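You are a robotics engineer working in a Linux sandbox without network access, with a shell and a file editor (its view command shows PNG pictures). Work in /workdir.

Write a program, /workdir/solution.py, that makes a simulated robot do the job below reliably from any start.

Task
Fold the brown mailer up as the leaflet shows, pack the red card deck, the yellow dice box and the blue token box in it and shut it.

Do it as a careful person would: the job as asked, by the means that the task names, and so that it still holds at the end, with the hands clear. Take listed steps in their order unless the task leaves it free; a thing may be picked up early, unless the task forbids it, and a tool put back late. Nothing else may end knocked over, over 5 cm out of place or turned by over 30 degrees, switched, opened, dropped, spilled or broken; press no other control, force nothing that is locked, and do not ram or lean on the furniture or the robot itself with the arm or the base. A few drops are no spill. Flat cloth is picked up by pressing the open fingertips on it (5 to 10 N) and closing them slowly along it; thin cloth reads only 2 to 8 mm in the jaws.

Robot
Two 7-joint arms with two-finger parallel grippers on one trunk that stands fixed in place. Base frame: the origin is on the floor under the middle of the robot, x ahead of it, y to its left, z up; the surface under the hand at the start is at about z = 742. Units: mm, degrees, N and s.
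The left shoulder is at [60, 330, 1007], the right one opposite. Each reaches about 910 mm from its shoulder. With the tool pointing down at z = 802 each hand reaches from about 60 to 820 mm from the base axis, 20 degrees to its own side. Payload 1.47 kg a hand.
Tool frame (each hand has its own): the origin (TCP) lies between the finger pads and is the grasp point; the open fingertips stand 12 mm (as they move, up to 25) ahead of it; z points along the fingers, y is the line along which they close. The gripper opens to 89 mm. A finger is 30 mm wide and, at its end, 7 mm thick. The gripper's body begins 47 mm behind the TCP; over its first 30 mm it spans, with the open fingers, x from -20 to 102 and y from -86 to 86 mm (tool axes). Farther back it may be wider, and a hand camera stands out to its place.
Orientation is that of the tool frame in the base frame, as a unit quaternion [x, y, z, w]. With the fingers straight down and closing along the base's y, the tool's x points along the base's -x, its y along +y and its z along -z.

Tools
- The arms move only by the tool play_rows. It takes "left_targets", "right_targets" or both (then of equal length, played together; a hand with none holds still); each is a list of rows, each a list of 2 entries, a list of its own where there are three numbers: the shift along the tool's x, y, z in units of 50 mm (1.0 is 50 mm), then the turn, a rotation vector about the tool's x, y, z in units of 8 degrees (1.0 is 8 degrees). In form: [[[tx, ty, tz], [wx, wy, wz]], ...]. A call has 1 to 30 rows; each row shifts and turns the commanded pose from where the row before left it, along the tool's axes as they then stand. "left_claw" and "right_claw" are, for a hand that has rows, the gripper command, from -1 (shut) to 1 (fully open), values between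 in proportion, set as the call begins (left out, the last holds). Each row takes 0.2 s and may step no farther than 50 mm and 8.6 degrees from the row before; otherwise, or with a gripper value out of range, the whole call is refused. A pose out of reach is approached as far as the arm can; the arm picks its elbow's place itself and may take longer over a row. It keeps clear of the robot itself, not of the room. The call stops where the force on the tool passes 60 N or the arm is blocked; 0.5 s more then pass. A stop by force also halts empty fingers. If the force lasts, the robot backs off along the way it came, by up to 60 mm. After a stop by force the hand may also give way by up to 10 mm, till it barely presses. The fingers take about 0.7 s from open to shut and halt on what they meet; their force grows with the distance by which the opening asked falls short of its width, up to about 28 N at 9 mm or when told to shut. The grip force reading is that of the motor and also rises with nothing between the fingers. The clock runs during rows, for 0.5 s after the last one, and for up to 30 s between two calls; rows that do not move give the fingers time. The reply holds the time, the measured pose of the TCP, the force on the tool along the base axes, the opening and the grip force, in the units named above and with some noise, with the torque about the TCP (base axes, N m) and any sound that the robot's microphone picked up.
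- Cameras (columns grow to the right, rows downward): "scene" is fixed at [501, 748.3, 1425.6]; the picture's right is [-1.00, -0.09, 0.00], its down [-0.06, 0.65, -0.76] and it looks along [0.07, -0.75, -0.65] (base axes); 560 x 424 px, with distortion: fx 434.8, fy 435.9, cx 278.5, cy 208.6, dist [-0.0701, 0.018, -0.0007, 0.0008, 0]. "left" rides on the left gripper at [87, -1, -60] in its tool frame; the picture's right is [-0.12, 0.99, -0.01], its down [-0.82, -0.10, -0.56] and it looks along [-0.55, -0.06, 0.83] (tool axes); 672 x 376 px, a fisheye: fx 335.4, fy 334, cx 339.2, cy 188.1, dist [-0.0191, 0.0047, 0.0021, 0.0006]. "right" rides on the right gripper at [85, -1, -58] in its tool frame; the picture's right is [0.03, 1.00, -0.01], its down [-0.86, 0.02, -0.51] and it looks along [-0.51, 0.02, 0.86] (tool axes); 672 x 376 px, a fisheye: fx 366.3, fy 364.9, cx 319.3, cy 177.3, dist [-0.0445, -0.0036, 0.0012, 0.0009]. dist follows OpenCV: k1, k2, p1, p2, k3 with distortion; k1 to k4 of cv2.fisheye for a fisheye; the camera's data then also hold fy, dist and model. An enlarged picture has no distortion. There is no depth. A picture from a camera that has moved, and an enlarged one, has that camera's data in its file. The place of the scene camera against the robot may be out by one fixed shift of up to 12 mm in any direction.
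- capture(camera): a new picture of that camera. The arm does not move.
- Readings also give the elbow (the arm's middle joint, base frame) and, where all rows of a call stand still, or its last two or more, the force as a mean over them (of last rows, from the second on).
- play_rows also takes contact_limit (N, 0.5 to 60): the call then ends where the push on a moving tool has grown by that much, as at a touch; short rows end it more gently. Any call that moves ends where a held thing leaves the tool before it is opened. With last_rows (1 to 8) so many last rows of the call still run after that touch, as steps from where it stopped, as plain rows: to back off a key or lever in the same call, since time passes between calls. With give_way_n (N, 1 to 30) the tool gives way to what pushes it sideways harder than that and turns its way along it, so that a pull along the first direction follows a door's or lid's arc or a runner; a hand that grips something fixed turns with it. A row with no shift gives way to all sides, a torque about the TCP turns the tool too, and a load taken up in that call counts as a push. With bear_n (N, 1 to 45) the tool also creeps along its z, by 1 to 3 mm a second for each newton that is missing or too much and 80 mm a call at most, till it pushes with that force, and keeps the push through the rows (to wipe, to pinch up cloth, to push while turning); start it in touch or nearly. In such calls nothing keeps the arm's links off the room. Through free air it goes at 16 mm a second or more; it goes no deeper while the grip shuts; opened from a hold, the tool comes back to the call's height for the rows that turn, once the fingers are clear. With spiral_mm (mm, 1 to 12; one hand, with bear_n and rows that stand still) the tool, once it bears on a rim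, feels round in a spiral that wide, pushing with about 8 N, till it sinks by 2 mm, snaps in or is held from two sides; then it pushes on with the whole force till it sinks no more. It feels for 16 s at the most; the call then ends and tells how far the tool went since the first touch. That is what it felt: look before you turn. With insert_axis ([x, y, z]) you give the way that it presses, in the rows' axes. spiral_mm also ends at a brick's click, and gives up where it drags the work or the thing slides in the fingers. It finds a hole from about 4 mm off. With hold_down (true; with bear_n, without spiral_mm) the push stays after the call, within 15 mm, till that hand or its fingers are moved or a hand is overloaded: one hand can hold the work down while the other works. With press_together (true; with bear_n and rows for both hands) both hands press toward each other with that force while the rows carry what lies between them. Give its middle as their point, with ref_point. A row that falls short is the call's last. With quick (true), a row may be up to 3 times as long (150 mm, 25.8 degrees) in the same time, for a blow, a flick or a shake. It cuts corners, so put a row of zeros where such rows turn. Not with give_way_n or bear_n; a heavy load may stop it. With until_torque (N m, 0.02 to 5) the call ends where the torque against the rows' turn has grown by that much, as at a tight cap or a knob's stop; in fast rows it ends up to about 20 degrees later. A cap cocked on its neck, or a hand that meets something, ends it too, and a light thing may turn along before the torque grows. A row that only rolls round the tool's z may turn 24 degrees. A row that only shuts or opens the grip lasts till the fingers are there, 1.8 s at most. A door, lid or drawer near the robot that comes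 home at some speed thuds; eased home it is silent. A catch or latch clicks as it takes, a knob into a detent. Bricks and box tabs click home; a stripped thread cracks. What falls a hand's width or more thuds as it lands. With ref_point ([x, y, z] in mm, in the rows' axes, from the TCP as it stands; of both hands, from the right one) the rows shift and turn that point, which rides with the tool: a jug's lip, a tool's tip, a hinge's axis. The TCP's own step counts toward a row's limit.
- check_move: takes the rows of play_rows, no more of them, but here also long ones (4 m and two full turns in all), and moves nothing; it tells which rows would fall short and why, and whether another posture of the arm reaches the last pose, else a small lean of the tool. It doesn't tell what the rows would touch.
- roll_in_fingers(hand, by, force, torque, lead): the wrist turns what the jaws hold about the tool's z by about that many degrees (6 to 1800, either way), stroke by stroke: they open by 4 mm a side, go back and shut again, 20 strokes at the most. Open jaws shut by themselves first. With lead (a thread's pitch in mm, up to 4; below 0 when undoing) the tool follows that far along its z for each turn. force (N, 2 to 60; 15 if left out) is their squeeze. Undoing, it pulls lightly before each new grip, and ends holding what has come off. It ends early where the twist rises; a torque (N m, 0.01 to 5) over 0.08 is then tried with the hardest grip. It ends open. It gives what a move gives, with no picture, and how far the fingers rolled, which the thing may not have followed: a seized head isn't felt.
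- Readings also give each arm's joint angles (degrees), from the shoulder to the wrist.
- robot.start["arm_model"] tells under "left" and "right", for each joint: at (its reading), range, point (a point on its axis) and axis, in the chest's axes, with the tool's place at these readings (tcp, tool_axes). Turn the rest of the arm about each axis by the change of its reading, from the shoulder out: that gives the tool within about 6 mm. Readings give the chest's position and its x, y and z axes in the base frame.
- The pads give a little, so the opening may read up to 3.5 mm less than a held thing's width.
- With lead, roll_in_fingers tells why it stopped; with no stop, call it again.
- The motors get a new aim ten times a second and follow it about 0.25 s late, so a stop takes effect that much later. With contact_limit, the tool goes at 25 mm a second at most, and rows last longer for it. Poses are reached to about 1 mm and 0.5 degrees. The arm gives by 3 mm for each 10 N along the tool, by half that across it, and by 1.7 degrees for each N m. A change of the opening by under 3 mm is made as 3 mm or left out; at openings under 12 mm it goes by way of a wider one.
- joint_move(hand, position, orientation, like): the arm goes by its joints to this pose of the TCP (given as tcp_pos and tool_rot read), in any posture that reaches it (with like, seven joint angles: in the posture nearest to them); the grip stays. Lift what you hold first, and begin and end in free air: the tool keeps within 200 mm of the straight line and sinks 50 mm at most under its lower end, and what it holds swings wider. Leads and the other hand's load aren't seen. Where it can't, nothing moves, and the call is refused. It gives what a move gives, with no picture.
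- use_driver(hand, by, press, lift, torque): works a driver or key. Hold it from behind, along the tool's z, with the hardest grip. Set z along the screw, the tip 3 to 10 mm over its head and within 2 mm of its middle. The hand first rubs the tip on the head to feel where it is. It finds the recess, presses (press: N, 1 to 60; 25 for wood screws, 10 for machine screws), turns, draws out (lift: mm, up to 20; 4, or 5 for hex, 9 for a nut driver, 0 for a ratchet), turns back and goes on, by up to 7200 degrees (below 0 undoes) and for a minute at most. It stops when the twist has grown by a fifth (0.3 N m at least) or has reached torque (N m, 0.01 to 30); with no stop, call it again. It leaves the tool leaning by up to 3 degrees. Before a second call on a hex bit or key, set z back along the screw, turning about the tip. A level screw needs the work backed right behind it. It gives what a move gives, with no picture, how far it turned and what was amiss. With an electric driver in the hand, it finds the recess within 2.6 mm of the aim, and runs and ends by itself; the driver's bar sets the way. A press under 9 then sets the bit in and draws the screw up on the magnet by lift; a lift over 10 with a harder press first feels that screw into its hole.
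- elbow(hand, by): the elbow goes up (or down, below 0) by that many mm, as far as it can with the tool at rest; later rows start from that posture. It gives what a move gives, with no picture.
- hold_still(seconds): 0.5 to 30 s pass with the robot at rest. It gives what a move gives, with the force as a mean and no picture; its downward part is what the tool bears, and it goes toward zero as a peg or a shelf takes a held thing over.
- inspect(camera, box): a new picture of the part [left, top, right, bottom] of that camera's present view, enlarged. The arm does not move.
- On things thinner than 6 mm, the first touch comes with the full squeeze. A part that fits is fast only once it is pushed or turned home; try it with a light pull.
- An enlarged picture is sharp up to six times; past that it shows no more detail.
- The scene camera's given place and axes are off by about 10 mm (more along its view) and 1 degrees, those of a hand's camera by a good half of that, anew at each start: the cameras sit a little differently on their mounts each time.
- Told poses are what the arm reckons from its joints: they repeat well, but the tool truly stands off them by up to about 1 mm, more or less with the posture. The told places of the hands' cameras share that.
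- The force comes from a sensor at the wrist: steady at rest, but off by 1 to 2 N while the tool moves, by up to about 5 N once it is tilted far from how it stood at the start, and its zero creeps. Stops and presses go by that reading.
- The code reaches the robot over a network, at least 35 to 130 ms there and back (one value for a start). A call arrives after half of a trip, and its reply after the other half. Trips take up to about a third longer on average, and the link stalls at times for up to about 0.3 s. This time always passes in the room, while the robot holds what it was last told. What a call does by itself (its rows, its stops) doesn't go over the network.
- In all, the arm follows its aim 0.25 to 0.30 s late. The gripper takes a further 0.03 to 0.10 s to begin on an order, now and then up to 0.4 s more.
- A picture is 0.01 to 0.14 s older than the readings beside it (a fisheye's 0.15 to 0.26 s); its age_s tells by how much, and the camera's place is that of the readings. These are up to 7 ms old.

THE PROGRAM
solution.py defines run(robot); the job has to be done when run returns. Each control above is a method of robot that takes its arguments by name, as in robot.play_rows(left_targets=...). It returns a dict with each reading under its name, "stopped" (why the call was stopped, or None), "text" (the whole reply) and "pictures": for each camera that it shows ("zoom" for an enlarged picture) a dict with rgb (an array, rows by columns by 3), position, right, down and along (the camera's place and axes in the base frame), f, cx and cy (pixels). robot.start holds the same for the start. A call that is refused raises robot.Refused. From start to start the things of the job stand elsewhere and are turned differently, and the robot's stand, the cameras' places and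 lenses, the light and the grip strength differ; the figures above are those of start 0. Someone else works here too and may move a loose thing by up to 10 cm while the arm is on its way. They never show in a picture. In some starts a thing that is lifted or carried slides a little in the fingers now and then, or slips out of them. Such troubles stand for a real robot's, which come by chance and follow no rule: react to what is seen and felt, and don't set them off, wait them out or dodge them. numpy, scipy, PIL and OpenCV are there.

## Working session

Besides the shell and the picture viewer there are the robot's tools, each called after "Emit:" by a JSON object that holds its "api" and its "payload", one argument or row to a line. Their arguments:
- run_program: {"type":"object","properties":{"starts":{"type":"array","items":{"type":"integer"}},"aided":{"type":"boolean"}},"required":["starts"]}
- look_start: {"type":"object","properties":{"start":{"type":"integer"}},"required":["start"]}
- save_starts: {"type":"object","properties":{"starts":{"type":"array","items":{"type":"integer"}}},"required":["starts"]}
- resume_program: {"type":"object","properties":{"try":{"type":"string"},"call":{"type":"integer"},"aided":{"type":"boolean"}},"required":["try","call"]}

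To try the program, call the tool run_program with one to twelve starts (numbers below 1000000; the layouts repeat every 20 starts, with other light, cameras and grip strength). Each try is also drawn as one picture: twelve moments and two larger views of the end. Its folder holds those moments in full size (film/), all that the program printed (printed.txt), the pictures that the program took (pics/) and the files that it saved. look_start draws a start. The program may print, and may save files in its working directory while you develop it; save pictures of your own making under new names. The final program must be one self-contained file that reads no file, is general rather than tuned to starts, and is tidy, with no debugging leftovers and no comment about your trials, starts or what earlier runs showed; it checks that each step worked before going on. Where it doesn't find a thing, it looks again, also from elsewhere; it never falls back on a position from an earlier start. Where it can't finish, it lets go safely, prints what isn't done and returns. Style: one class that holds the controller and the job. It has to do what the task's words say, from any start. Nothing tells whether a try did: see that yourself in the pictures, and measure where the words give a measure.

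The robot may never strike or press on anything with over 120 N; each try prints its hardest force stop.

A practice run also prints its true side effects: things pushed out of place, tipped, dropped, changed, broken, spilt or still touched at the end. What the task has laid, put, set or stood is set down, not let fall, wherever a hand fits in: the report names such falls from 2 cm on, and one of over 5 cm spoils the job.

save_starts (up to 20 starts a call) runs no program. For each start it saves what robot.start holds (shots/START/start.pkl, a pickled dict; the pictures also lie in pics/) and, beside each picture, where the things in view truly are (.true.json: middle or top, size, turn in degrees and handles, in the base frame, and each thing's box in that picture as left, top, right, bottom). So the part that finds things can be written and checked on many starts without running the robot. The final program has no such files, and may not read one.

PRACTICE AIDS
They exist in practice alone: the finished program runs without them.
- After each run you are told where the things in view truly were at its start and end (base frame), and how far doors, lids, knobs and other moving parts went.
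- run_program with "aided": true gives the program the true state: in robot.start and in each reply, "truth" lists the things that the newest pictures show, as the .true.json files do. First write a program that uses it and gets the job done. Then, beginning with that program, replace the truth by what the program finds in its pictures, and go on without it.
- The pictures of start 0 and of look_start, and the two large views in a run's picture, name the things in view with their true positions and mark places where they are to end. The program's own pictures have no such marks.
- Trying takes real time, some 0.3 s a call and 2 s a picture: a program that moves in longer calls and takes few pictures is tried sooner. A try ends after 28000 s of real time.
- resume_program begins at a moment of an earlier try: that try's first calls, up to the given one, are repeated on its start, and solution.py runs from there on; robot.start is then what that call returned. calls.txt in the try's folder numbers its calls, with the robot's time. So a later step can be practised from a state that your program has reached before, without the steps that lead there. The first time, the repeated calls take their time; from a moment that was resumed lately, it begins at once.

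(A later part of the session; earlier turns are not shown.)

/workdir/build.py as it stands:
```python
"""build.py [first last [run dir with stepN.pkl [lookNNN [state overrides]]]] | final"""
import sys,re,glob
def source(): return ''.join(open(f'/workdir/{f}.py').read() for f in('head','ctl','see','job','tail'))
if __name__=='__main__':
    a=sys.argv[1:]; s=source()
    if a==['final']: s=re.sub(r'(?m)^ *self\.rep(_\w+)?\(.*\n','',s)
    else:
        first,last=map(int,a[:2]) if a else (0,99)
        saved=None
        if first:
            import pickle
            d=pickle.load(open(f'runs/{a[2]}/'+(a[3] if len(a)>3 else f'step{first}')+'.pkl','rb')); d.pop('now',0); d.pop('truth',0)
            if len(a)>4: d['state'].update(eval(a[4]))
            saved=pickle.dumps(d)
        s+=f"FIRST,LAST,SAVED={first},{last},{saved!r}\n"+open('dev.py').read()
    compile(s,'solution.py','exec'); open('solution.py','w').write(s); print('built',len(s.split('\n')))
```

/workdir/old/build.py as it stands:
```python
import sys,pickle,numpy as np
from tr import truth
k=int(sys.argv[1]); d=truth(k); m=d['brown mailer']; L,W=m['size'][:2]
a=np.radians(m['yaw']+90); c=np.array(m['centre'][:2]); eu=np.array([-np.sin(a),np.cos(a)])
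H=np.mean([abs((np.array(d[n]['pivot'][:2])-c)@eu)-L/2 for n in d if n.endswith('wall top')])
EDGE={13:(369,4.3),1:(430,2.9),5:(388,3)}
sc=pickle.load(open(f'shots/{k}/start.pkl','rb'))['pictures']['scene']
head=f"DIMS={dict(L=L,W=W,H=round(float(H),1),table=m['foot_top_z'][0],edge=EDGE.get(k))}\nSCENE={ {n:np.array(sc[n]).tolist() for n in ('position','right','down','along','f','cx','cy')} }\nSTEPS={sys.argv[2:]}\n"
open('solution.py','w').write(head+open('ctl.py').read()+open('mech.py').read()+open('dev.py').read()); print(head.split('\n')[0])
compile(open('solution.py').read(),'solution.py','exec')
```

```bash
cd /workdir && sed -n 430,840p job.py
```

```text
    def ear_arc(self, hand, end, a):
        """The fingers pushing an ear, which stands at this angle; the camera stays outside the lid's wing."""
        R = turn(Z, hand * end * np.interp(a, [60, 140], [0, 8])) @ lean(hand, -hand * Y, out=72 if end > 0 else 52)
        along, normal = hand * cos(a) * Y - end * sin(a) * X, end * cos(a) * X + hand * sin(a) * Y
        edge = V(end * self.W / 2 + 5.5 * (end > 0), hand * (self.L / 2 - 3.3), 27) + 0.45 * self.W * along
        if a < 0:  # bent backwards, it is drawn round by its free edge
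            return edge + V(end * 9, -hand * 16, 0), R
        return edge - 16 * along + stand_off(normal, R) * normal, R

    def ear(self, hand, end):
        """Push an ear in far enough for it to spring back to a right angle."""
        arc = [self.ear_arc(hand, end, a) for a in span(-60, 157, 9)]
        p, R = arc[0]
        way = (V(45, hand * 25, 200), V(30, hand * 10, 30), 4 * X) if end > 0 else (V(0, hand * 20, 130), V(-8, 0, 70), -8 * X)
        self.approach(hand, [(p + by, R) for by in way], 0, arc[::8], 15)
        self.go({hand: arc})
        self.wait(5)
        self.rep('far', hand)
        self.state[f'{NAME[hand]} {END[end]} ear'] = 88
        self.go({hand: [self.ear_arc(hand, end, a) for a in span(157, 70, 15)]})
        self.move({hand: [(V(-20, hand * (self.L / 2 + 45), z), R) for z in (50, 145)]})

    def ears(self, hand):
        names = {end: f'{NAME[hand]} {END[end]} ear' for end in (1, -1)}
        for _ in range(3):
            self.bring(-hand, self.ear_place(hand))
            for end, name in names.items():
                if self.angle(name) < 76:
                    self.ear(hand, end)
            self.rest(hand)
            self.look(*names.values())
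            if min(map(self.angle, names.values())) >= 76:
                return
        raise RuntimeError(f'the {NAME[hand]} ears do not stay folded')

    def side_arc(self, hand, a):
        """The fingers under the side wall's free edge, with the wall at this angle."""
        roll = np.interp(a, [35, 80], [50, 0])
        R = lean(hand, -cos(roll) * X - hand * sin(roll) * Y, out=np.interp(a, [35, 85], [45, 0]))
        up = np.interp(a, [30, 45], [20, 0])
        r = 2 * self.H - 14 + up
        p = V(-5, hand * (self.L / 2 + r * cos(a) + 1.5 * sin(a)), 1.5 + r * sin(a) - 1.5 * cos(a))
        return p + up * R[:, 2] + hand * (7 * cos(roll) + 12 * sin(roll)) * np.cross(X, R[:, 2]), R

    def raise_side(self, hand):
        """Lift the mailer to get a finger under the side wall, and break its crease."""
        p, R = self.side_arc(hand, 14)
        held = self.pose(-hand)
        self.travel(hand, (p + V(0, hand * 20, 110), R), [(p + hand * 30 * Y, R), self.side_arc(hand, 85)])
        self.move({hand: [(p + V(0, hand * 30, 60), R), (p + hand * 30 * Y, R)], -hand: self.shifted(-hand, 55 * Z)},
                  {hand: 0}, step=25)
        self.move({hand: (p, R)})
        self.go({-hand: held}, step=5, contact_limit=12)
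        self.rep('down', hand, -hand)
        self.go({hand: [self.side_arc(hand, a) for a in span(18, 85, 6)]}, still=2)
        self.rep('85', hand)
        self.go({hand: [self.side_arc(hand, a) for a in span(85, 38, 8)]})
        self.state[f'{NAME[hand]} outer wall'] = 44
        self.move({hand: [self.shifted(hand, V(0, hand * 30, 25)), self.shifted(hand, V(0, hand * 25, 90))]})

    def wing_grip(self, hand):
        """The pose for pinching the lid's spread wing from the side."""
        R = turn(Y, -self.lid()) @ turn(Z, hand * self.angle(f'{NAME[hand]} lid wing'))
        hinge = V(self.W / 2 + self.H * cos(self.angle('back wall')), hand * (self.L / 2 - 11.5), self.H + 1.5)
        return hinge + R @ V(0, hand * 28, 0.55 * self.W), R @ lean(hand, -hand * Y, out=68)

    def square(self, hand):
        """By the wing, set the back wall upright, so that its ear sits low, and the wing out of the side wall's way."""
        wing = f'{NAME[hand]} lid wing'
        p, R = self.wing_grip(hand)
        self.approach(hand, [(p + V(-10, hand * 85, 70), R), (p + V(0, hand * 55, 15), R), (p, R)], 60, swivel=20)
        self.state.update({'back wall': 92, 'lid': -4, wing: -5})
        p, R = self.wing_grip(hand)
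        self.go({hand: (p, R)}, {hand: 16}, step=10, still=2)
        self.go({hand: (p, R)}, {hand: 0}, still=5)
        self.rep('squared', hand)
        self.grip(hand, 24)
        self.state.update({'back wall': 90, 'lid': -1, wing: -1})
        self.move({hand: [(p + V(0, hand * 50, 15), R), (p + V(0, hand * 65, 40), R), (p + V(-30, hand * 75, 90), R)]})
        self.rep('left', hand)

    def roll_arc(self, hand, b, opening, fallen=0.0):
        """The open fingers astride the side wall, the inner one having turned the inner wall by this angle."""
        r, top = self.H - np.interp(b, [0, 90, 130, 155], [13, 17, 17, 14]), min(0.85 * b, 99)
        inboard = 6.7 * sin(top) + r * sin(b) - 1.5 * cos(b)
        z = self.H + 6.7 * cos(top) + r * cos(b) + 1.5 * sin(b) - setback(opening)
        R = turn(X, -hand * fallen)
        return V(-5, hand * self.L / 2, 1.5) + R @ V(0, hand * (opening / 2 - inboard), z), R @ aim(-Z, -X)

    def straddle(self, hand):
        """Stand the side wall up and get the fingers astride it, with the inner wall turned over the ears."""
        outer, top, inner = (self.angle(f'{NAME[hand]} {part}') for part in SIDE)
        wide = self.H - 1
        last = self.roll_arc(hand, 155, 30)
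        if top + inner > 45:  # it has been rolled before and has sprung open
            arc = [self.roll_arc(hand, 108, wide, fallen) for fallen in span(90 - outer, 0, 8)]
            p, R = arc[0]
            self.approach(hand, [(p + V(0, hand * 40, 130), R), (p - 40 * R[:, 2], R)], wide, [arc[0], last], 45)
        else:
            p, R = self.side_arc(hand, 24)
            self.approach(hand, [(p + V(0, hand * 15, 120), R), (p + V(0, hand * 30, 50), R), (p + hand * 30 * Y, R)], 0,
                          [self.side_arc(hand, 85), last])
            self.go({hand: [self.side_arc(hand, a) for a in span(24, 85, 7)]})
            self.move({hand: self.roll_arc(hand, -25, wide)}, {hand: wide})
            arc = [self.roll_arc(hand, b, wide) for b in span(-10, 108, 9)]
        self.go({hand: arc})
        self.rep('astride', hand)

    def pinch_home(self, hand):
        """Turn the inner wall down and pinch it against the outer one. True if the jaws close on the three layers."""
        for b in (118, 130, 142, 154):
            opening = (self.H - 16) * sin(b) + 13
            self.go({hand: self.roll_arc(hand, b, opening)}, {hand: opening}, still=1)
        self.rep('b154', hand)
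        for opening, outward in ((22, -8), (0, -3), (0, 6), (0, 11), (0, 15)):  # a pull outward helps the tabs along
            self.go({hand: (V(-5, hand * (self.L / 2 + outward), self.H - 47), aim(-Z, -X))}, {hand: opening}, step=8, still=3)
            self.rep(f'o{opening} {outward}', hand)
            if not 10.5 < self.read(hand, 'opening') < 34:
                break
        self.go({hand: (V(-5, hand * (self.L / 2 - 3), self.H - 47), aim(-Z, -X))}, step=8, still=2)
        return self.read(hand, 'opening') < 10.5

    def roll(self, hand):
        """Roll the inner wall over the ears and press its tabs into their slots. True if they click."""
        self.straddle(hand)
        self.heard = ''
        for _ in range(3):
            if self.pinch_home(hand):  # the pads draw the tabs down into the mouths of the slots
                self.go({hand: self.shifted(hand, -12 * Z)}, step=3, still=2, contact_limit=28)
                self.rep('drawn', hand)
                break
        self.grip(hand, 30)
        self.move({hand: self.shifted(hand, 70 * Z)})
        self.rep('off', hand)
        self.grip(hand, 0)
        self.move({hand: (V(-2, hand * (self.L / 2 - 6), self.H + 8), aim(-Z, -X))})
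        for newtons in (15, 26):
            if self.heard.count('click') < 2 and self.tip(hand)[2] > self.H - 3:
                self.bear(hand, newtons)
                self.wait(2)
                self.rep('seated', hand)
        self.state.update({f'{NAME[hand]} {part}': 90 for part in SIDE})
        self.move({hand: self.shifted(hand, V(-30, hand * 10, 70))})
        return 'click' in self.heard

    def side_wall(self, hand):
        parts = [f'{NAME[hand]} {part}' for part in SIDE]
        for _ in range(4):
            self.bring(-hand, self.side_place(hand))
            in_the_way = self.angle('back wall') > 85  # the wing is, as the side wall comes up
            if in_the_way:
                self.square(hand)
            if self.angle(parts[0]) < 25:
                self.raise_side(hand)
            if not in_the_way:
                self.square(hand)
            self.look(parts[0], 'back wall')
            if self.holds(-hand) and self.angle(parts[0]) >= 25 and self.angle('back wall') > 85:
                clicked = self.roll(hand)
                self.rest(hand)
                self.look(*parts, other=dict(zip(parts, (51, 55, 50))))
                if clicked and self.angle(parts[0]) > 80:
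                    self.locked += [*parts, 'front wall', 'back wall', f'{NAME[hand]} front ear', f'{NAME[hand]} back ear']
                    self.state.update(dict.fromkeys(self.locked[1:], 90))
                    return
        raise RuntimeError(f'the {NAME[hand]} side wall does not lock')

    # ---- packing

    def pack(self, name):
        """Lay one thing on the stack in the middle of the mailer."""
        for _ in range(6):
            self.make_room()
            if not self.stands_at(self.pack_place()):
                self.set_down()
            elif name not in self.packed:
                hand = LEFT if self.state[name, 'y'] > 0 else RIGHT
                if self.take(hand, name):
                    self.lay_in(hand, name)
                self.move({hand: (self.above(hand, self.tip(hand)), self.pose(hand)[1])}, {hand: 0})
                self.rest(hand)
            if name in self.packed:
                return
        raise RuntimeError(f'the {name} could not be packed')

    def take(self, hand, name):
        """Grip a thing by its long sides. True if it is in the fingers."""
        def grasp(camera):
            p, along = self.item(name)
            return p + (5 - setback(self.state[name, 'W'])) * Z, aim(-Z, along * np.sign(along @ camera)) @ turn(Y, -pitch)

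        def route(p, R):
            cost, carry = self.carry_path(hand, p, R)
            poses = [(self.above(hand, p), R), (p + 85 * Z, R), (p, R), *carry]
            return self.plan(hand, poses)[0] - cost, poses

        away = self.from_shoulder(hand, self.item(name)[0])
        pitch = np.interp(np.linalg.norm(away), [640, 690], [6, 0])  # keeps the wrist off the upright lid
        for _ in range(2):
            way = max((route(*grasp(sign * self.item(name)[1])) for sign in (1, -1)), key=lambda option: option[0])[1]
            self.approach(hand, way[:2], 89, way[2:])
            if not self.still_there(hand, name):
                return False
            p, R = grasp(way[0][1][:, 0])
            if R[:, 0] @ way[0][1][:, 0] > cos(20):
                break
            self.move({hand: way[0]})
        width = self.state[name, 'W']
        self.move({hand: [(p + 80 * Z, R), (p + 25 * Z, R)]}, {hand: width + 24})
        if self.go({hand: (p, R)}, step=6, contact_limit=6):
            self.go({hand: (p, R)}, {hand: width - 8}, still=3)
            self.rep('grasp', hand)
            if self.grips(hand, name):
                return True
            self.grip(hand, width + 20)
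        self.move({hand: self.shifted(hand, 50 * Z)})
        return False

    def crowding(self, poses):
        """How much the gripper, in these poses, crowds the upright lid or strays out to where other things stand."""
        balls = gripper_balls(75)
        points = np.array([p + (balls[:, :3] - TIP) @ R.T for p, R in poses])
        x, y = points[..., 0] - self.W / 2, np.abs(points[..., 1]) - self.L / 2 - self.H + 20
        astray = np.linalg.norm((points @ self.axes.T + self.origin - self.home)[..., :2], axis=2) + balls[:, 3]
        return max(25 - (np.hypot(x, y.clip(0)) - balls[:, 3]).min(), 0) + max(astray.max() - 430, 0) / 4

    def carry_path(self, hand, p, R):
        """From a grasp low over the table round the lid's wing and over the side wall: (its cost, its poses)."""
        def poses(points):
            return [(V(x, hand * (self.L / 2 + y), z), turn(Z, -hand * spin * f) @ R) for x, y, z, f in points]

        low, high, out = p[2] + 28, p[2] + self.H + 10, hand * p[1] - self.L / 2
        spin = np.degrees(np.arctan2(-hand * R[1, 0], -R[0, 0]))
        spin = (spin + 110) % 360 - 110  # the camera swings to the front, mostly by way of the inner side
        found = []
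        for wide in range(100, 221, 20):
            for x, y, early in ((p[0], max(wide, out), 0), (min(p[0], self.W / 2 + 50), wide, 0.6), (min(p[0], self.W / 2 + 110), wide, 0.85)):
                way = V((p[0], out, low, 0), (x, y, low, early), (-25, wide, low, max(early, 0.6)), (-25, 90, low, 0.85),
                        (-25, 45, high, 0.92), (-20, -self.L / 2, high, 1), (0, -self.L / 2, high, 1))
                found.append((self.crowding(poses(np.vstack(np.linspace(way[:3], way[1:4], 9)))) + wide / 20, poses(way)))
        return min(found, key=lambda option: option[0])

    def grips(self, hand, name):
        return -6 < self.read(hand, 'opening') - self.state[name, 'W'] < 5

    def lower(self, hand, name, z):
        """Let the thing, gripped at height z, down onto the stack, against the back wall. True if it got there."""
        tcp, R = self.read(hand, 'tcp_pos'), self.pose(hand)[1]
        self.state.update(zip([(name, n) for n in (*PLACE, 'floor')], (*tcp[:2], self.state['turn'], self.tip(hand)[2] - z)))
        share = self.fit([self.capture(NAME[hand])], {(name, 'x'): 8, (name, 'y'): 2, (name, 'floor'): 2}, (30, 20, 10, 5), name)
        self.rep_items(name, share)
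        slid = np.clip(self.item(name)[0][0] - self.tip(hand)[0], -15, 15) if share > 0.1 else 0.0
        z += 3 + sum(self.state[n, 'H'] for n in self.packed)
        x = self.W / 2 - max(1 + self.state[name, 'L'] / 2, 47)
        entered = self.go({hand: [(V(-slid, 0, h), R) for h in (self.tip(hand)[2], z + 9)]}, step=5, contact_limit=5)
        if not entered and self.tip(hand)[2] > z + 16:
            self.rep('caught', hand)
            return False
        self.go({hand: (V(x - slid, 0, self.tip(hand)[2] + 1), R)}, step=5)
        self.go({hand: (V(x - slid, 0, z - 12), R)}, step=4, contact_limit=5)
        self.rep('set', hand)
        return self.grips(hand, name)

    def lay_in(self, hand, name):
        """Carry the gripped thing into the mailer; if it cannot be set down there, it goes back to where it lay."""
        p, R = self.pose(hand)
        path, before = self.carry_path(hand, p, R)[1], self.state
        self.carrying = True
        over = self.go({hand: path}, still=2)
        for _ in range(3):
            if not over or not self.grips(hand, name) or self.moved():
                break
            if self.lower(hand, name, p[2]):
                self.packed.append(name)
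                break
            over = self.go({hand: path[-1]}, step=15, still=2)
        if name not in self.packed and self.grips(hand, name):
            self.state = before
            if over:
                self.go({hand: path[::-1]})
            self.go({hand: self.shifted(hand, (p[2] - 2 - self.tip(hand)[2]) * Z)}, step=5, contact_limit=5)
        self.carrying = False
        self.grip(hand, self.state[name, 'W'] + 8)
        self.move({hand: self.shifted(hand, (self.H + 15) * Z)})

    # ---- the lid

    def lid(self):
        """How far the lid leans forward from upright."""
        return self.angle('back wall') + self.angle('lid') - 90

    def wing_arc(self, hand, b, opening):
        """The open fingers astride the upright lid's edge, the near one having turned the wing by this angle."""
        r, R = 41, turn(Y, -self.lid())
        hinge = V(self.W / 2 + self.H * cos(self.angle('back wall')), 0, self.H + 1.5)
        x = -r * sin(b) + 1.5 * cos(b) + opening / 2
        y = self.L / 2 - 11.5 + r * cos(b) + 1.5 * sin(b) - setback(opening) + 2
        return hinge + R @ V(x, hand * y, 0.47 * self.W), R @ lean(hand, -hand * Y, out=68)

    def wing(self, hand):
        name = f'{NAME[hand]} lid wing'
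        for _ in range(3):
            if self.angle(name) > 80:
                return
            self.bring(-hand, self.side_place(hand))
            p, R = self.wing_arc(hand, -35, 54)
            self.approach(hand, [(p + V(-10, hand * 65, 70), R), (p + hand * 45 * Y, R), (p, R)], 54,
                          [self.wing_arc(hand, 162, 16)], 20)
            self.go({hand: [self.wing_arc(hand, b, 54) for b in span(-20, 115, 10)]}, still=2)
            self.rep('b115', hand)
            for b, opening in ((132, 36), (148, 26), (162, 16)):
                self.go({hand: self.wing_arc(hand, b, opening)}, {hand: opening}, still=1)
            self.wait(5)
            self.rep('b162', hand)
            p, R = self.wing_arc(hand, 80, 54)
            self.go({hand: [self.wing_arc(hand, b, 54) for b in (135, 120, 100)] + [(p, R)]}, {hand: 54})
            self.state[name] = 94
            self.move({hand: (p + hand * 50 * Y, R)})
            self.move({hand: (p + V(0, hand * 80, 70), R)}, {hand: 0})
            self.rest(hand)
            self.look(name)
        raise RuntimeError(f'the {name} does not stay folded')

    def steady(self, hand):
        """Bear on the top of the side wall, clear of the wing."""
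        R = lean(hand, X, out=52)
        p = V(-5, hand * (self.L / 2 - 6), self.H + 9)
        self.approach(hand, [(p + V(-20, hand * 70, 90), R), (p + V(-10, hand * 40, 30), R), (p + 5 * Z, R)], 0)
        self.bear(hand, 22)
        self.rep('steady', hand)
        if self.moved():
            raise RuntimeError('the mailer is not where it was to be held')

    def flap_pose(self, lid, flap):
        """The left hand holding the tuck flap by its side edge, at these angles of lid and flap."""
        along = turn(Y, -lid - flap) @ Z
        p = V(self.W / 2, self.L / 2 - 31, self.H + 1.5) + (self.W - 4.5) * turn(Y, -lid) @ Z + 22 * along
        return p, aim(-Y, -along)

    def crease_flap(self):
        p, R = self.flap_pose(self.lid(), self.angle('tuck flap'))
        self.approach(LEFT, [(p + V(0, 90, 40), R), (p + 60 * Y, R), (p, R)], 60, [self.flap_pose(40, 82)], 50)
        self.go({LEFT: (p, R)}, {LEFT: 0}, still=3)
        self.rep('pinched', LEFT)
        self.move({LEFT: [self.flap_pose(*angles) for angles in ((5, 20), (10, 40), (15, 55), (20, 70), (30, 78), (40, 82))]})
        self.wait(4)
        self.rep('creased', LEFT, RIGHT)
        self.go({LEFT: [self.flap_pose(*angles) for angles in ((34, 70), (28, 58), (22, 47))]}, still=1)
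        self.grip(LEFT, 20)
        self.state.update({'lid': 112 - self.angle('back wall'), 'tuck flap': 47})
        self.move({LEFT: self.shifted(LEFT, 45 * Y)})
        self.rep('out', LEFT)

    def roof_pose(self, lid, flap):
        """The left hand's open fingers astride the flap's crease: one pushes the flap, the other follows the lid."""
        up, along = turn(Y, -lid) @ Z, turn(Y, -lid - flap) @ Z
        ridge = V(self.W / 2, self.L / 2 - 45, self.H + 1.5) + (self.W - 4.5) * up
        front = ridge + 38 * along + 1.5 * np.cross(Y, along)
        gap = (ridge - front) @ np.cross(Y, up) + 3.5
        across = (gap * np.cross(Y, up) - np.sqrt(STRIDE ** 2 - gap ** 2) * up) / STRIDE
        R = aim(-Y, np.cross(across, Y))
        return front + across * STRIDE / 2 + 15 * R[:, 0], R

    def shut_arc(self, a):
        """The left hand's rear finger on the lid, which stands at this angle."""
        up = turn(Y, -a) @ Z
        rear = V(self.W / 2, self.L / 2 - 45, self.H + 1.5) + (self.W - 48) * up + 1.5 * np.cross(Y, up)
        return rear + V(-STRIDE / 2, 0, 15), aim(-Y, Z)

    def tuck(self):
        """Bend the flap under, lead it in behind the front wall and press the lid home. True if it stays there."""
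        apex = 2 * np.degrees(np.arcsin((self.H - 6) / 2 / (self.W - 4.5)))
        entry = V(90 - apex, 90 + apex / 2)  # lid and flap as the flap's edge just passes the front wall
        start = V(self.lid(), self.angle('tuck flap') + 5)
        led = [entry + by for by in ((-20, -4), (-14, 5), (-8, 12), (-3, 12), (2, 11), (8, 7)) if entry[0] + by[0] > start[0]]
        path = [self.roof_pose(*angles) for angles in [*span(start, led[0], 10), *led[1:]]] if led else []
        path += [self.shut_arc(a) for a in span(max(start[0], entry[0] + 13), 87, 3)]
        p, R = path[0]
        self.approach(LEFT, [(p + 35 * R[:, 0] + 70 * Y, R), (p + 35 * R[:, 0], R)], STRIDE, path[::4], 50)
        self.move({LEFT: path}, step=6)
        self.rep('87', LEFT, RIGHT)
        for newtons in (16, 26, 36):
            self.bear(LEFT, newtons)
            self.wait(4)
            self.rep('pressed', LEFT, RIGHT)
            self.move({LEFT: self.shifted(LEFT, 20 * Z)})
            flush = self.go({LEFT: self.shut_arc(86.5)}, step=3, contact_limit=2.5)
            self.rep(f'flush {flush}', LEFT)
            if flush:
                break
        self.state.update({'lid': 88, 'tuck flap': 90, 'left lid wing': 90, 'right lid wing': 90})
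        self.move({LEFT: self.shifted(LEFT, 110 * Z), RIGHT: self.shifted(RIGHT, V(0, -30, 90))}, step=20)
        self.grip(LEFT, 0)
        self.rest(LEFT, RIGHT)
        self.look('lid', 'tuck flap', other={'lid': 48, 'tuck flap': 62})
        return flush and self.lid() > 76  # the outline does not show the last degrees

    def shut(self):
        if self.angle('tuck flap') < 35:
            self.set_down()
        for _ in range(3):
            self.steady(RIGHT)
            if self.angle('tuck flap') < 35:
                self.crease_flap()
            if self.tuck():
                return
        raise RuntimeError('the lid does not stay shut')
```

```bash
cd /workdir && cat see.py
```

```text
    # ---- seeing

    def balls(self, hand):
        """Balls (x, y, z, radius) that hold the arm and its gripper, in the base frame."""
        points = self.skeleton(hand, self.read(hand, 'joint angles'))[2]
        R = Rot.from_quat(self.read(hand, 'tool_rot')).as_matrix()
        grip = gripper_balls(self.read(hand, 'opening')) + V(0, 0, 0, 3)
        grip[:, :3] = grip[:, :3] @ R.T + self.read(hand, 'tcp_pos')
        arm = [span((*points[i], r), (*points[j], r), 40) for i, j, r in ((1, 3, 85), (3, 4, 100), (4, 6, 80))]
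        return np.vstack([grip] + arm)

    def project(self, view, points, state=None):
        """Pixels of points of the base frame, with the camera's mounting error taken out."""
        state = state or self.state
        fix = V(*[state.get((view['camera'], i), 0.0) for i in range(6)])
        d = ((points - view['position']) @ view['axes'] - fix[:3]) @ cv2.Rodrigues(np.radians(fix[3:]))[0]
        xy = d[..., :2] / np.maximum(d[..., 2:], 1e-3)
        r, k = np.linalg.norm(xy, axis=-1, keepdims=True) + 1e-9, view.get('dist')
        if view.get('model') == 'fisheye':
            t = np.arctan(r)
            xy = xy * t * np.polyval([k[3], k[2], k[1], k[0], 1], np.minimum(t, 1.25) ** 2) / r
        elif k is not None:
            xy = xy * np.polyval([k[4], k[1], k[0], 1], np.minimum(r * r, 1.5))
        return np.clip(xy * (view['f'], view.get('fy', view['f'])) + (view['cx'], view['cy']), -5e3, 5e3)

    def view(self, camera, pictures):
        """A picture with the things' colours and the robot's own parts marked in it."""
        kind = 'zoom' if 'zoom' in pictures else camera
        view = dict(pictures[kind], camera=camera)
        view['axes'] = np.column_stack([view['right'], view['down'], view['along']])
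        rgb = view['smooth'] = cv2.GaussianBlur(view['rgb'].astype(np.float32), (0, 0), 0.8) + 12
        ratios = -np.diff(np.log(rgb))
        if kind not in self.grey:
            plain = ratios[(rgb.max(2) > 60) & (np.abs(ratios).sum(2) < 0.6)]
            self.grey[kind] = np.median(plain[plain.sum(1) < np.percentile(plain.sum(1), 20) + 0.25], 0)
        a, b = np.moveaxis(ratios - self.grey[kind], 2, 0)
        hue, strength = np.degrees(np.arctan2(b, a)), np.hypot(a, b)
        for thing, (low, high, weak, strong) in COLOURS.items():
            mask = ((hue > low) & (hue < high) & (strength > weak) & (strength < strong)).astype(np.uint8)
            if thing in ITEMS:  # fill in their labels
                joined = cv2.morphologyEx(mask, cv2.MORPH_CLOSE, np.ones((5, 5)))
                for contour in cv2.findContours(joined, cv2.RETR_EXTERNAL, cv2.CHAIN_APPROX_SIMPLE)[0]:
                    cv2.fillConvexPoly(mask, cv2.convexHull(contour), 1)
            view[thing] = mask.astype(np.float32)
        free = cv2.erode((rgb.max(2) > 18).astype(np.uint8), np.ones((5, 5)), borderValue=0)
        for hand in NAME:
            balls = self.balls(hand)
            d = (balls[:, :3] - view['position']) @ view['axes']
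            ahead = (d[:, 2] > 0.3 * np.linalg.norm(d, axis=1)) & (d[:, 2] > balls[:, 3])
            for uv, radius, depth in zip(self.project(view, balls[ahead, :3]), balls[ahead, 3], d[ahead]):
                depth = np.sqrt(depth[2] * np.linalg.norm(depth))
                cv2.circle(free, (int(uv[0]), int(uv[1])), int(view['f'] * radius / depth) + 2, 0, -1)
        view['free'] = free.astype(np.float32)
        return view

    def corners(self, state, thing=MAILER):
        """The corners of a thing's panels in the base frame: [face, corner, xyz]. A box is one thick panel."""
        if thing in ITEMS:
            x, y, a, floor, *size = (state[thing, n] for n in ('x', 'y', 'turn', 'floor', 'L', 'W', 'H'))
            cube = oblong(-0.5, 0.5, -0.5, 0.5) + V([Z], [0 * Z])
            return cube * size @ turn(Z, a).T + V(x, y, state['table'] + floor)
        panels = folded(state).values()
        faces = np.array([np.vstack([c + side * 1.5 * n for c, n in panels]) for side in (1, -1)])
        return faces @ turn(Z, state['turn']).T + V(state['x'], state['y'], state['table'])

    def rims(self, thing=MAILER):
        """Weights that turn the corners into points round each panel; each point's panel; which are no corners."""
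        weights, owners, on_edge, first = [], [], [], 0
        outlines = self.corners(self.state, thing)[:1] if thing in ITEMS else [c for c, _ in folded(self.state).values()]
        eye = np.eye(sum(map(len, outlines)))
        for k, outline in enumerate(outlines):
            for i in range(len(outline)):
                j = (i + 1) % len(outline)
                n = int(np.linalg.norm(outline[j] - outline[i]) / 7) + 1
                weights += [eye[first + i] * (1 - f) + eye[first + j] * f for f in np.arange(n) / n]
                owners += [k] * n
                on_edge += [False] + [True] * (n - 1)
            first += len(outline)
        return np.array(weights), np.array(owners), np.array(on_edge), thing

    def outline(self, view, state, rims):
        """The model drawn into a view: its mask, and the points on its silhouette with their face and normal."""
        weights, owners, on_edge, thing = rims
        uv = self.project(view, weights @ self.corners(state, thing), state)
        mask, normals = np.zeros(view['free'].shape, np.uint8), np.zeros_like(uv[0])
        for k in range(owners[-1] + 1):
            loops = uv[:, owners == k]
            for loop in loops:
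                cv2.fillPoly(mask, [np.round(loop * 8).astype(np.int32)], 1, shift=3)
            loop = loops.mean(0)
            way = np.sign(cv2.contourArea(loop.astype(np.float32), oriented=True))
            normals[owners == k] = unit(np.roll(loop, -1, 0) - np.roll(loop, 1, 0))[:, ::-1] * (way, -way)
        face = ((uv[1] - uv[0]) * normals).sum(1) > 0
        uv = np.where(face[:, None], uv[1], uv[0])
        mask = mask.astype(np.float32)
        keep = on_edge & (sample(mask, uv + V(2.5, 5)[:, None, None] * normals).max(0) < 0.3)
        keep &= sample(view['free'], uv + V(-3, 3)[:, None, None] * normals).min(0) > 0.9
        return mask, np.flatnonzero(keep), face[keep].astype(int), uv[keep], normals[keep]

    @staticmethod
    def borders(view, inside, uv, normals, reach):
        """How far along each normal the picture passes from inside to outside; nan where it does not."""
        steps = np.arange(-reach - 3, reach + 4)
        line = uv[:, None] + steps[:, None] * normals[:, None]
        inside, rgb = sample(inside, line), sample(view['smooth'], line)
        thing, ground = (unit((rgb * part[..., None]).sum(1)) for part in (inside, 1 - inside))
        tint = unit(thing - ground * (thing * ground).sum(1, keepdims=True))  # blind to shadows on the ground
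        contrast = (rgb * tint[:, None]).sum(2)
        drop = contrast[:, 2:-4] - contrast[:, 4:-2]
        fits = (inside[:, :-6] > 0.5) & (inside[:, 6:] < 0.5) & (drop > 3)
        fits[:, 1:-1] &= (drop[:, 1:-1] >= drop[:, :-2]) & (drop[:, 1:-1] > drop[:, 2:])
        best = (fits * drop / (1 + np.abs(steps[3:-3]) / 4))[:, 1:-1].argmax(1) + 1
        a, b, c = (drop[np.arange(len(uv)), best + i] for i in (-1, 0, 1))
        return np.where(fits[np.arange(len(uv)), best], steps[best + 3] + 0.5 * (c - a) / np.maximum(2 * b - a - c, 1e-3), np.nan)

    def fit(self, views, free, reaches=(16, 12, 8, 5, 3, 3), thing=MAILER):
        """Fit the free values ({name: how far it may be out}) to a thing's outline. The share that matches."""
        state, rims, names = self.state, self.rims(thing), list(free)
        first, slack = V(*[state.get(n, 0.0) for n in names]), V(*free.values())
        values = first.copy()
        for reach in reaches:
            trials = [{**state, n: v + 0.1} for n, v in zip(names, values)]
            shapes = [rims[0] @ self.corners(trial, thing) for trial in trials]
            misses, slopes = [np.zeros(0)], [np.zeros((0, len(names)))]
            for view in views:
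                _, points, faces, uv, normals = self.outline(view, state, rims)
                if len(points):
                    halo = view['camera'], 'halo'  # how far blur and shadow put every edge outward, in pixels
                    misses.append(self.borders(view, view[thing], uv, normals, reach) - state.get(halo, 0.0))
                    moved = [self.project(view, shape[faces, points], trial) for trial, shape in zip(trials, shapes)]
                    slopes.append(((moved - uv) * normals).sum(2).T / 0.1 + [n == halo for n in names])
            miss, J = np.nan_to_num(np.concatenate(misses), nan=1e3), np.vstack(slopes)
            weight = 0.3 / (1 + (miss / (reach / 2)) ** 2) ** 2
            step = np.linalg.solve((J.T * weight) @ J + np.diag(slack ** -2), J.T @ (weight * miss) + (first - values) / slack ** 2)
            values += step
            state.update(zip(names, values))
        return (np.abs(miss - J @ step) < 2).sum() / max(len(miss), 25)

    def mismatch(self, views, state, rims):
        """How many pixels speak against the model in this state."""
        return sum((np.abs(self.outline(view, state, rims)[0] - view[MAILER]) * view['free']).sum() for view in views)

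    def from_above(self, views, layer, height, pixel):
        """The views' layers laid onto a level plane and averaged; also the plane's points."""
        grid = table_grid(height, pixel)
        total, count = 0.0, 1e-3
        for view in views:
            uv = self.project(view, grid)
            free = sample(view['free'], uv)
            total, count = total + (free.T * sample(layer(view), uv).T).T, count + free
        return (total.T / count.T).T.astype(np.float32), grid

    def find_blank(self, views):
        flat = [corners for corners, _ in folded(self.state).values() if corners[:, 2].max() < 20]
        score, *place = self.search(views, MAILER, flat, range(-90, 91, 3), 5.0)
        self.state.update(zip(PLACE, place))
        return score > 0.45

    def search(self, views, thing, shapes, turns, pixel):
        """Search the whole table for a flat shape in the thing's colour: how well it fits (to 1), x, y and turn."""
        plan, grid = self.from_above(views, lambda view: view[thing], self.table + 12 * (thing in ITEMS), pixel)
        half, found = int(max(np.linalg.norm(shape, axis=1).max() for shape in shapes) / pixel) + 8, []
        for a in turns:
            inner = np.zeros((2 * half + 1,) * 2, np.float32)
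            for shape in shapes:
                cv2.fillPoly(inner, [np.round((shape @ turn(Z, a).T)[:, 1::-1] / pixel + half).astype(np.int32)], 1)
            ring = cv2.dilate(inner, np.ones((13, 13))) - inner
            score = cv2.filter2D(plan, -1, inner / inner.sum() - ring / ring.sum(), borderType=cv2.BORDER_CONSTANT)
            found.append((score.max(), *grid[np.unravel_index(score.argmax(), score.shape)][:2], float(a)))
        return max(found)

    def find_item(self, views, name):
        """Search the table for one of the things to pack, and measure it. True if it is there."""
        size = V(*ITEMS[name])
        shape = oblong(-0.5, 0.5, -0.5, 0.5) * size
        score, *place = self.search(views, name, [shape], range(0, 180, 10), 3.0)
        if score < 0.5:
            return False
        self.state.update({(name, n): value for n, value in zip([*PLACE, 'floor', *'LWH'], [*place, 0.0, *size])})
        free = {(name, n): slack for n, slack in {**PLACE, 'L': 6, 'W': 4, 'H': 0.7}.items()}
        return self.fit(views, free, (10, 8, 5, 3, 3), name) > 0.4

    def find_edge(self, views):
        """The table's front edge, as its x at y = 0 and its turn."""
        evidence, count = 0.0, 1e-3
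        for view in views:
            rgb, grid = self.from_above([view], lambda view: np.log(view['smooth']), self.table, 2.0)
            bare = self.from_above([view], lambda view: 1 - view[MAILER], self.table, 2.0)[0]
            bare = cv2.erode((bare > 0.95).astype(np.float32), np.ones((9, 15)))
            step = cv2.blur(np.roll(rgb, -2, 0) - np.roll(rgb, 2, 0), (15, 1))
            step = np.abs(step.mean(2)) + 4 * np.abs(np.diff(step)).sum(2)
            evidence, count = evidence + bare * step / (step + 0.15), count + bare
        x, y = grid[..., 0], grid[..., 1]
        near, found = np.abs(y - self.origin[1]) < 400, []
        for a in np.arange(-25, 25, 0.4):
            line = np.round((x + np.tan(np.radians(a)) * y)[near] / 2).astype(int).clip(0)
            score = np.bincount(line, evidence[near]) / (np.bincount(line, count[near]) + 100)
            score[:130] = score[int((self.origin[0] + np.tan(np.radians(a)) * self.origin[1]) / 2):] = 0
            found.append((score.max(), 2.0 * score.argmax(), a))
        self.edge = max(found)[1:]

    def pictures(self, *hands):
        """Views from these hands' cameras and, enlarged round the mailer, from the scene camera."""
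        self.wait(0.5)
        centre = self.project(self.scene, self.origin + self.axes @ V(50, 0, 70))
        half = 340 * self.scene['f'] / np.linalg.norm(self.origin - self.scene['position'])
        box = np.clip([centre - half, centre + half], 0, self.scene['free'].shape[::-1]).astype(int).ravel().tolist()
        return [self.capture(NAME[hand]) for hand in hands] + [self.view('scene', self.robot.inspect(camera='scene', box=box)['pictures'])]

    def capture(self, camera):
        return self.view(camera, self.robot.capture(camera=camera)['pictures'])

    def climb(self, views, steps):
        """Change the named values ({name: step}) for as long as the model then covers the card better."""
        rims = self.rims()
        least = self.mismatch(views, self.state, rims)
        for moves in ((1, -1, 2, -2, -4, -6, -8), (0.4, -0.4), (0.15, -0.15)):
            before = np.inf
            while least < before:
                before = least
                for name, step in steps.items():
                    for move in moves[:4] if name in PLACE else moves:
                        trial = {**self.state, name: self.angle(name) + move * step}
                        cost = self.mismatch(views, trial, rims) if name in PLACE or trial[name] > -60 else np.inf
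                        if cost < least - 30 - 30 * abs(move):
                            least, self.state = cost, trial

    def angle(self, crease):
        return self.state.get(crease, 0.0)

    def scan(self, views):
        """Try every place and turn near the expected one, and take that at which the model lies wholly on card."""
        weights, owners = self.rims()[:2]
        rim = weights @ self.corners(self.state).mean(0) - self.origin
        points = (0.7 * rim + 0.3 * np.array([rim[owners == k].mean(0) for k in owners]))[::5]
        shifts = np.array([(x, y, 0) for x in range(-135, 136, 15) for y in range(-135, 136, 15)])
        against = [cv2.blur(view['free'] * (0.75 - view[MAILER]), (9, 9)) for view in views]
        found = []
        for a in range(-96, 97, 8):
            trials = points @ turn(Z, a).T + self.origin + shifts[:, None]
            cost = sum(sample(layer, self.project(view, trials)).sum(1) for view, layer in zip(views, against))
            found.append((cost.min(), *(self.place() + shifts[cost.argmin()] + a * Z)))
        self.state.update(zip(PLACE, min(found)[1:]))

    def locate(self, views, creases=(), other=None):
        """Fit the mailer's place and its creases' angles to the views. The share of its outline that matches.

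        The named creases may be far from what is expected; `other` is how they stand if the last step failed.
        """
        def refine(guess, anywhere=False):
            self.state = dict(guess)
            if anywhere:
                self.scan(views)
                self.climb(views, {'x': 15, 'y': 15, 'turn': 6})
            self.fit(views, PLACE, (16, 10))
            self.climb(views, {name: 16 for name in creases + ('back wall',) * anywhere if name in loose})
            share = self.fit(views, {**PLACE, **loose})
            return self.mismatch(views, self.state, rims), share, self.state

        loose = {name: 4 for name in folded(self.state) if name not in self.locked}
        rims, guesses = self.rims(), [self.state] + ([{**self.state, **other}] if other else [])
        found = [refine(min(guesses, key=lambda guess: self.mismatch(views, guess, rims)))]
        if found[0][1] < 0.8:
            if 5 < guesses[-1].get('back wall', 0) < 45:
                guesses += [{**guesses[-1], 'back wall': a, 'lid': 0, 'base': rock} for a, rock in ((24, 0), (24, 24), (9, 9))]
            found += [refine(guess, True) for guess in guesses]
        _, share, self.state = min(found, key=lambda fit: fit[0])
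        self.rep_look(views, share)
        return share

    def look(self, *creases, other=None):
        """Find the mailer anew, if need be with the hands out of the way."""
        expected = self.state
        for _ in range(2):
            views = self.pictures(LEFT, RIGHT)
            if self.locate(views, creases, other) > 0.6:
                return views
            self.state = expected
            self.rest(*[hand for hand in NAME if hand != self.holder])
        raise RuntimeError('the mailer is not to be seen')

    def moved(self):
        """Whether the mailer has left the place that the hands were sent to."""
        before = self.state
        if self.locate(self.pictures(LEFT, RIGHT)) < 0.5:
            self.state = before
            return True
        return any(abs(self.state[name] - before[name]) > slack for name, slack in PLACE.items())
```

```bash
cd /workdir && python3 build.py 0 1 && grep -n -E "slid|on item|items|==" runs/061_start19/log.txt | cut -c1-200 | head -70
```

```text
built 1594
1:== 0 finding the mailer after call 0
5:== 1 raising the front wall after call 29
7:[34] items 0.00 red err[-1.1 -0.  -0.1 -2.9 -2.7] yel err[-0.3  0.8 -0.1 -2.4 -2.5] blu err[-0.2 -0.8 -1.6 -2.3 -3.7]
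8:[34 50s] slide yellow dice box to [730.   75.  731.7]  M=[ 0.9 -0.8  1.3] 0 t0
9:[38] items 1.00 yel err[-1.2  1.8 -0.2 -4.2 -1.4]
10:[40 60s] on item l:[187.6 357.9  14.1] f[-1.2  0.6  4.5] o0  M=[ 0.9 -0.8  1.3] 0 t0
12:[41 61s] slid l:[213.7 337.6  14.4] f[-0.7  0.4  3.1] o0  M=[ 0.9 -0.8  1.3] 0 t0
14:[48] items 0.00 red err[-1.   0.  -0.1 -2.8 -2.6] yel err[ 0.1  0.8 -0.3 -2.1 -2.8] blu err[-0.  -0.8 -1.4 -2.3 -3.6]
15:[48 66s] slide yellow dice box to [730.   75.  731.7]  M=[ 0.9 -0.9  1.3] 0 t0
16:[52] items 1.00 yel err[-0.7  1.9 -0.2 -3.6 -1.7]
17:[54 75s] on item l:[208.9 341.9  14.4] f[-0.8  0.5  4.5] o0  M=[ 0.9 -0.9  1.3] 0 t0
18:[55 77s] slid l:[274.7 292.   14.5] f[-2.2  1.4  7.2] o0  M=[ 0.9 -0.9  1.3] 0 t0
20:[62] items 0.00 red err[-1.  -0.1 -0.2 -2.9 -2.6] yel err[-0.1  1.4  0.2 -4.5 -3.2] blu err[-0.  -0.8 -1.6 -2.2 -3.7]
21:[62 82s] slide yellow dice box to [730.   75.  731.7]  M=[ 0.9 -0.9  1.3] 0 t0
22:[66] items 1.00 yel err[-0.5  1.1 -0.1 -2.8 -3.2]
23:[68 92s] on item l:[257.1 305.8  16.4] f[-0.9  0.5  4.1] o0  M=[ 0.9 -0.9  1.3] 0 t0
24:[69 93s] slid l:[275.3 293.1  16.2] f[-2.3  1.7  7.9] o0  M=[ 0.9 -0.9  1.3] 0 t0
26:[76] items 0.00 red err[-1.  -0.  -0.2 -2.9 -2.6] yel err[ 0.   1.8  0.4 -4.2 -3.4] blu err[ 0.  -0.7 -1.6 -2.3 -3.7]
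27:[76 98s] slide red card deck to [ 515.  -565.   731.7]  M=[ 0.9 -0.9  1.3] 0 t0
28:[80] items 1.00 red err[ 0.5  1.2  0.  -1.2 -1.4]
29:[82 108s] on item r:[  23.  -291.7   14.5] f[-2.2  0.6  4.9] o0  M=[ 0.9 -0.9  1.3] 0 t0
30:[83 110s] slid r:[  11.8 -327.    14.7] f[0.5 2.7 7. ] o0  M=[ 0.9 -0.9  1.3] 0 t0
32:[90] items 0.00 red err[-1.3 -0.4 -0.6 -2.9 -2.9] yel err[-0.   1.9  0.7 -4.5 -3.4] blu err[-0.  -0.9 -1.  -2.1 -3.5]
41:== 2 raising the back wall after call 126
43:[131] items 0.00 red err[-1.5 -1.  -0.7 -2.7 -3.4] yel err[ 0.2  1.5  0.1 -4.3 -3.5] blu err[-0.2 -1.2 -1.5 -2.3 -3.7]
56:== 3 folding the right ears after call 180
63:== 4 folding the left ears after call 210
70:== 5 rolling the left side wall after call 243
84:== 6 rolling the right side wall after call 284
101:== 7 setting the mailer down after call 341
104:== 8 packing the red card deck after call 353
106:[358] items 0.00 red err[-1.3  0.2 -0.4 -2.6 -2.3] yel err[ 0.4  0.7 -0.  -2.6 -3.2] blu err[ 11.9   1.9  89.5 -21.   -3.7]
107:[358 542s] slide yellow dice box to [525.  185.  731.7] LIW=94 LWT=86 L=-2 RIW=92 RWT=88 M=[ 0.5 -0.6  1.3] 0 t0
108:[362] items 1.00 yel err[-1.7  2.3  0.2 -6.1 -3.5]
109:[364 554s] on item l:[210.4 147.7  18.9] f[-1.6  0.   4.5] o0 LIW=94 LWT=86 L=-2 M=[ 0.5 -0.6  1.3] 0 t0
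110:[365 559s] slid l:[ 10.8 254.6   4.2] f[ 2.8 -2.7  6.8] o0 LIW=94 LWT=86 L=-2 M=[ 0.5 -0.6  1.3] 0 t0
112:[372] items 0.00 red err[-1.2  0.1 -0.4 -2.7 -2.4] yel err[ 0.3  0.6 -0.4 -3.3 -2.6] blu err[ 12.    1.8  89.5 -21.   -3.7]
113:[372 566s] slide yellow dice box to [525.  185.  731.7] LIW=94 LWT=86 L=-2 RIW=92 RWT=88 M=[ 0.5 -0.7  1.3] 0 t0
114:[376] items 1.00 yel err[-1.2  2.2 -0.1 -6.2 -3.8]
115:[378 578s] on item l:[192.9 158.5  17.9] f[-1.9  0.1  4.5] o0 LIW=94 LWT=86 L=-2 M=[ 0.5 -0.7  1.3] 0 t0
116:[379 583s] slid l:[ 11.1 252.8   3.5] f[ 3.5 -2.5  7.3] o0 LIW=94 LWT=86 L=-2 M=[ 0.5 -0.7  1.3] 0 t0
118:[386] items 0.00 red err[-1.3  0.1 -0.3 -2.7 -2.3] yel err[ 0.5 -2.5 -0.1 -7.7 -2.2] blu err[ 12.    2.   89.9 -20.6  -3.6]
119:[390] items 1.00 red err[-1.   0.3 -0.2 -2.1 -1.1]
122:[399] items 0.32 red err[-0.7 -0.1 -0.1 -2.1 -1.1]
125:== 9 packing the yellow dice box after call 406
127:[411] items 0.00 yel err[ 0.5 -2.4 -0.1 -7.7 -2.2] blu err[ 12.    1.7  89.7 -20.9  -3.6]
128:[415] items 1.00 yel err[-0.9 -0.2 -0.1 -1.8 -0.8]
131:[424] items 0.48 yel err[ 0.5  1.3 -0.2 -1.8 -0.8]
134:== 10 packing the blue token box after call 431
136:[436] items 0.00 blu err[ 12.7   2.2  89.7 -20.2  -4.8]
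137:[440] items 1.00 blu err[-0.3  1.   0.1 -1.1 -1. ]
138:[445] items 1.00 blu err[ 0.4  0.7  0.1 -0.9 -0.6]
141:[454] items 0.44 blu err[-0.2  0.2 -0.2 -0.9 -0.6]
144:== 11 folding the right wing after call 461
151:== 12 folding the left wing after call 489
158:== 13 shutting the lid after call 520
```

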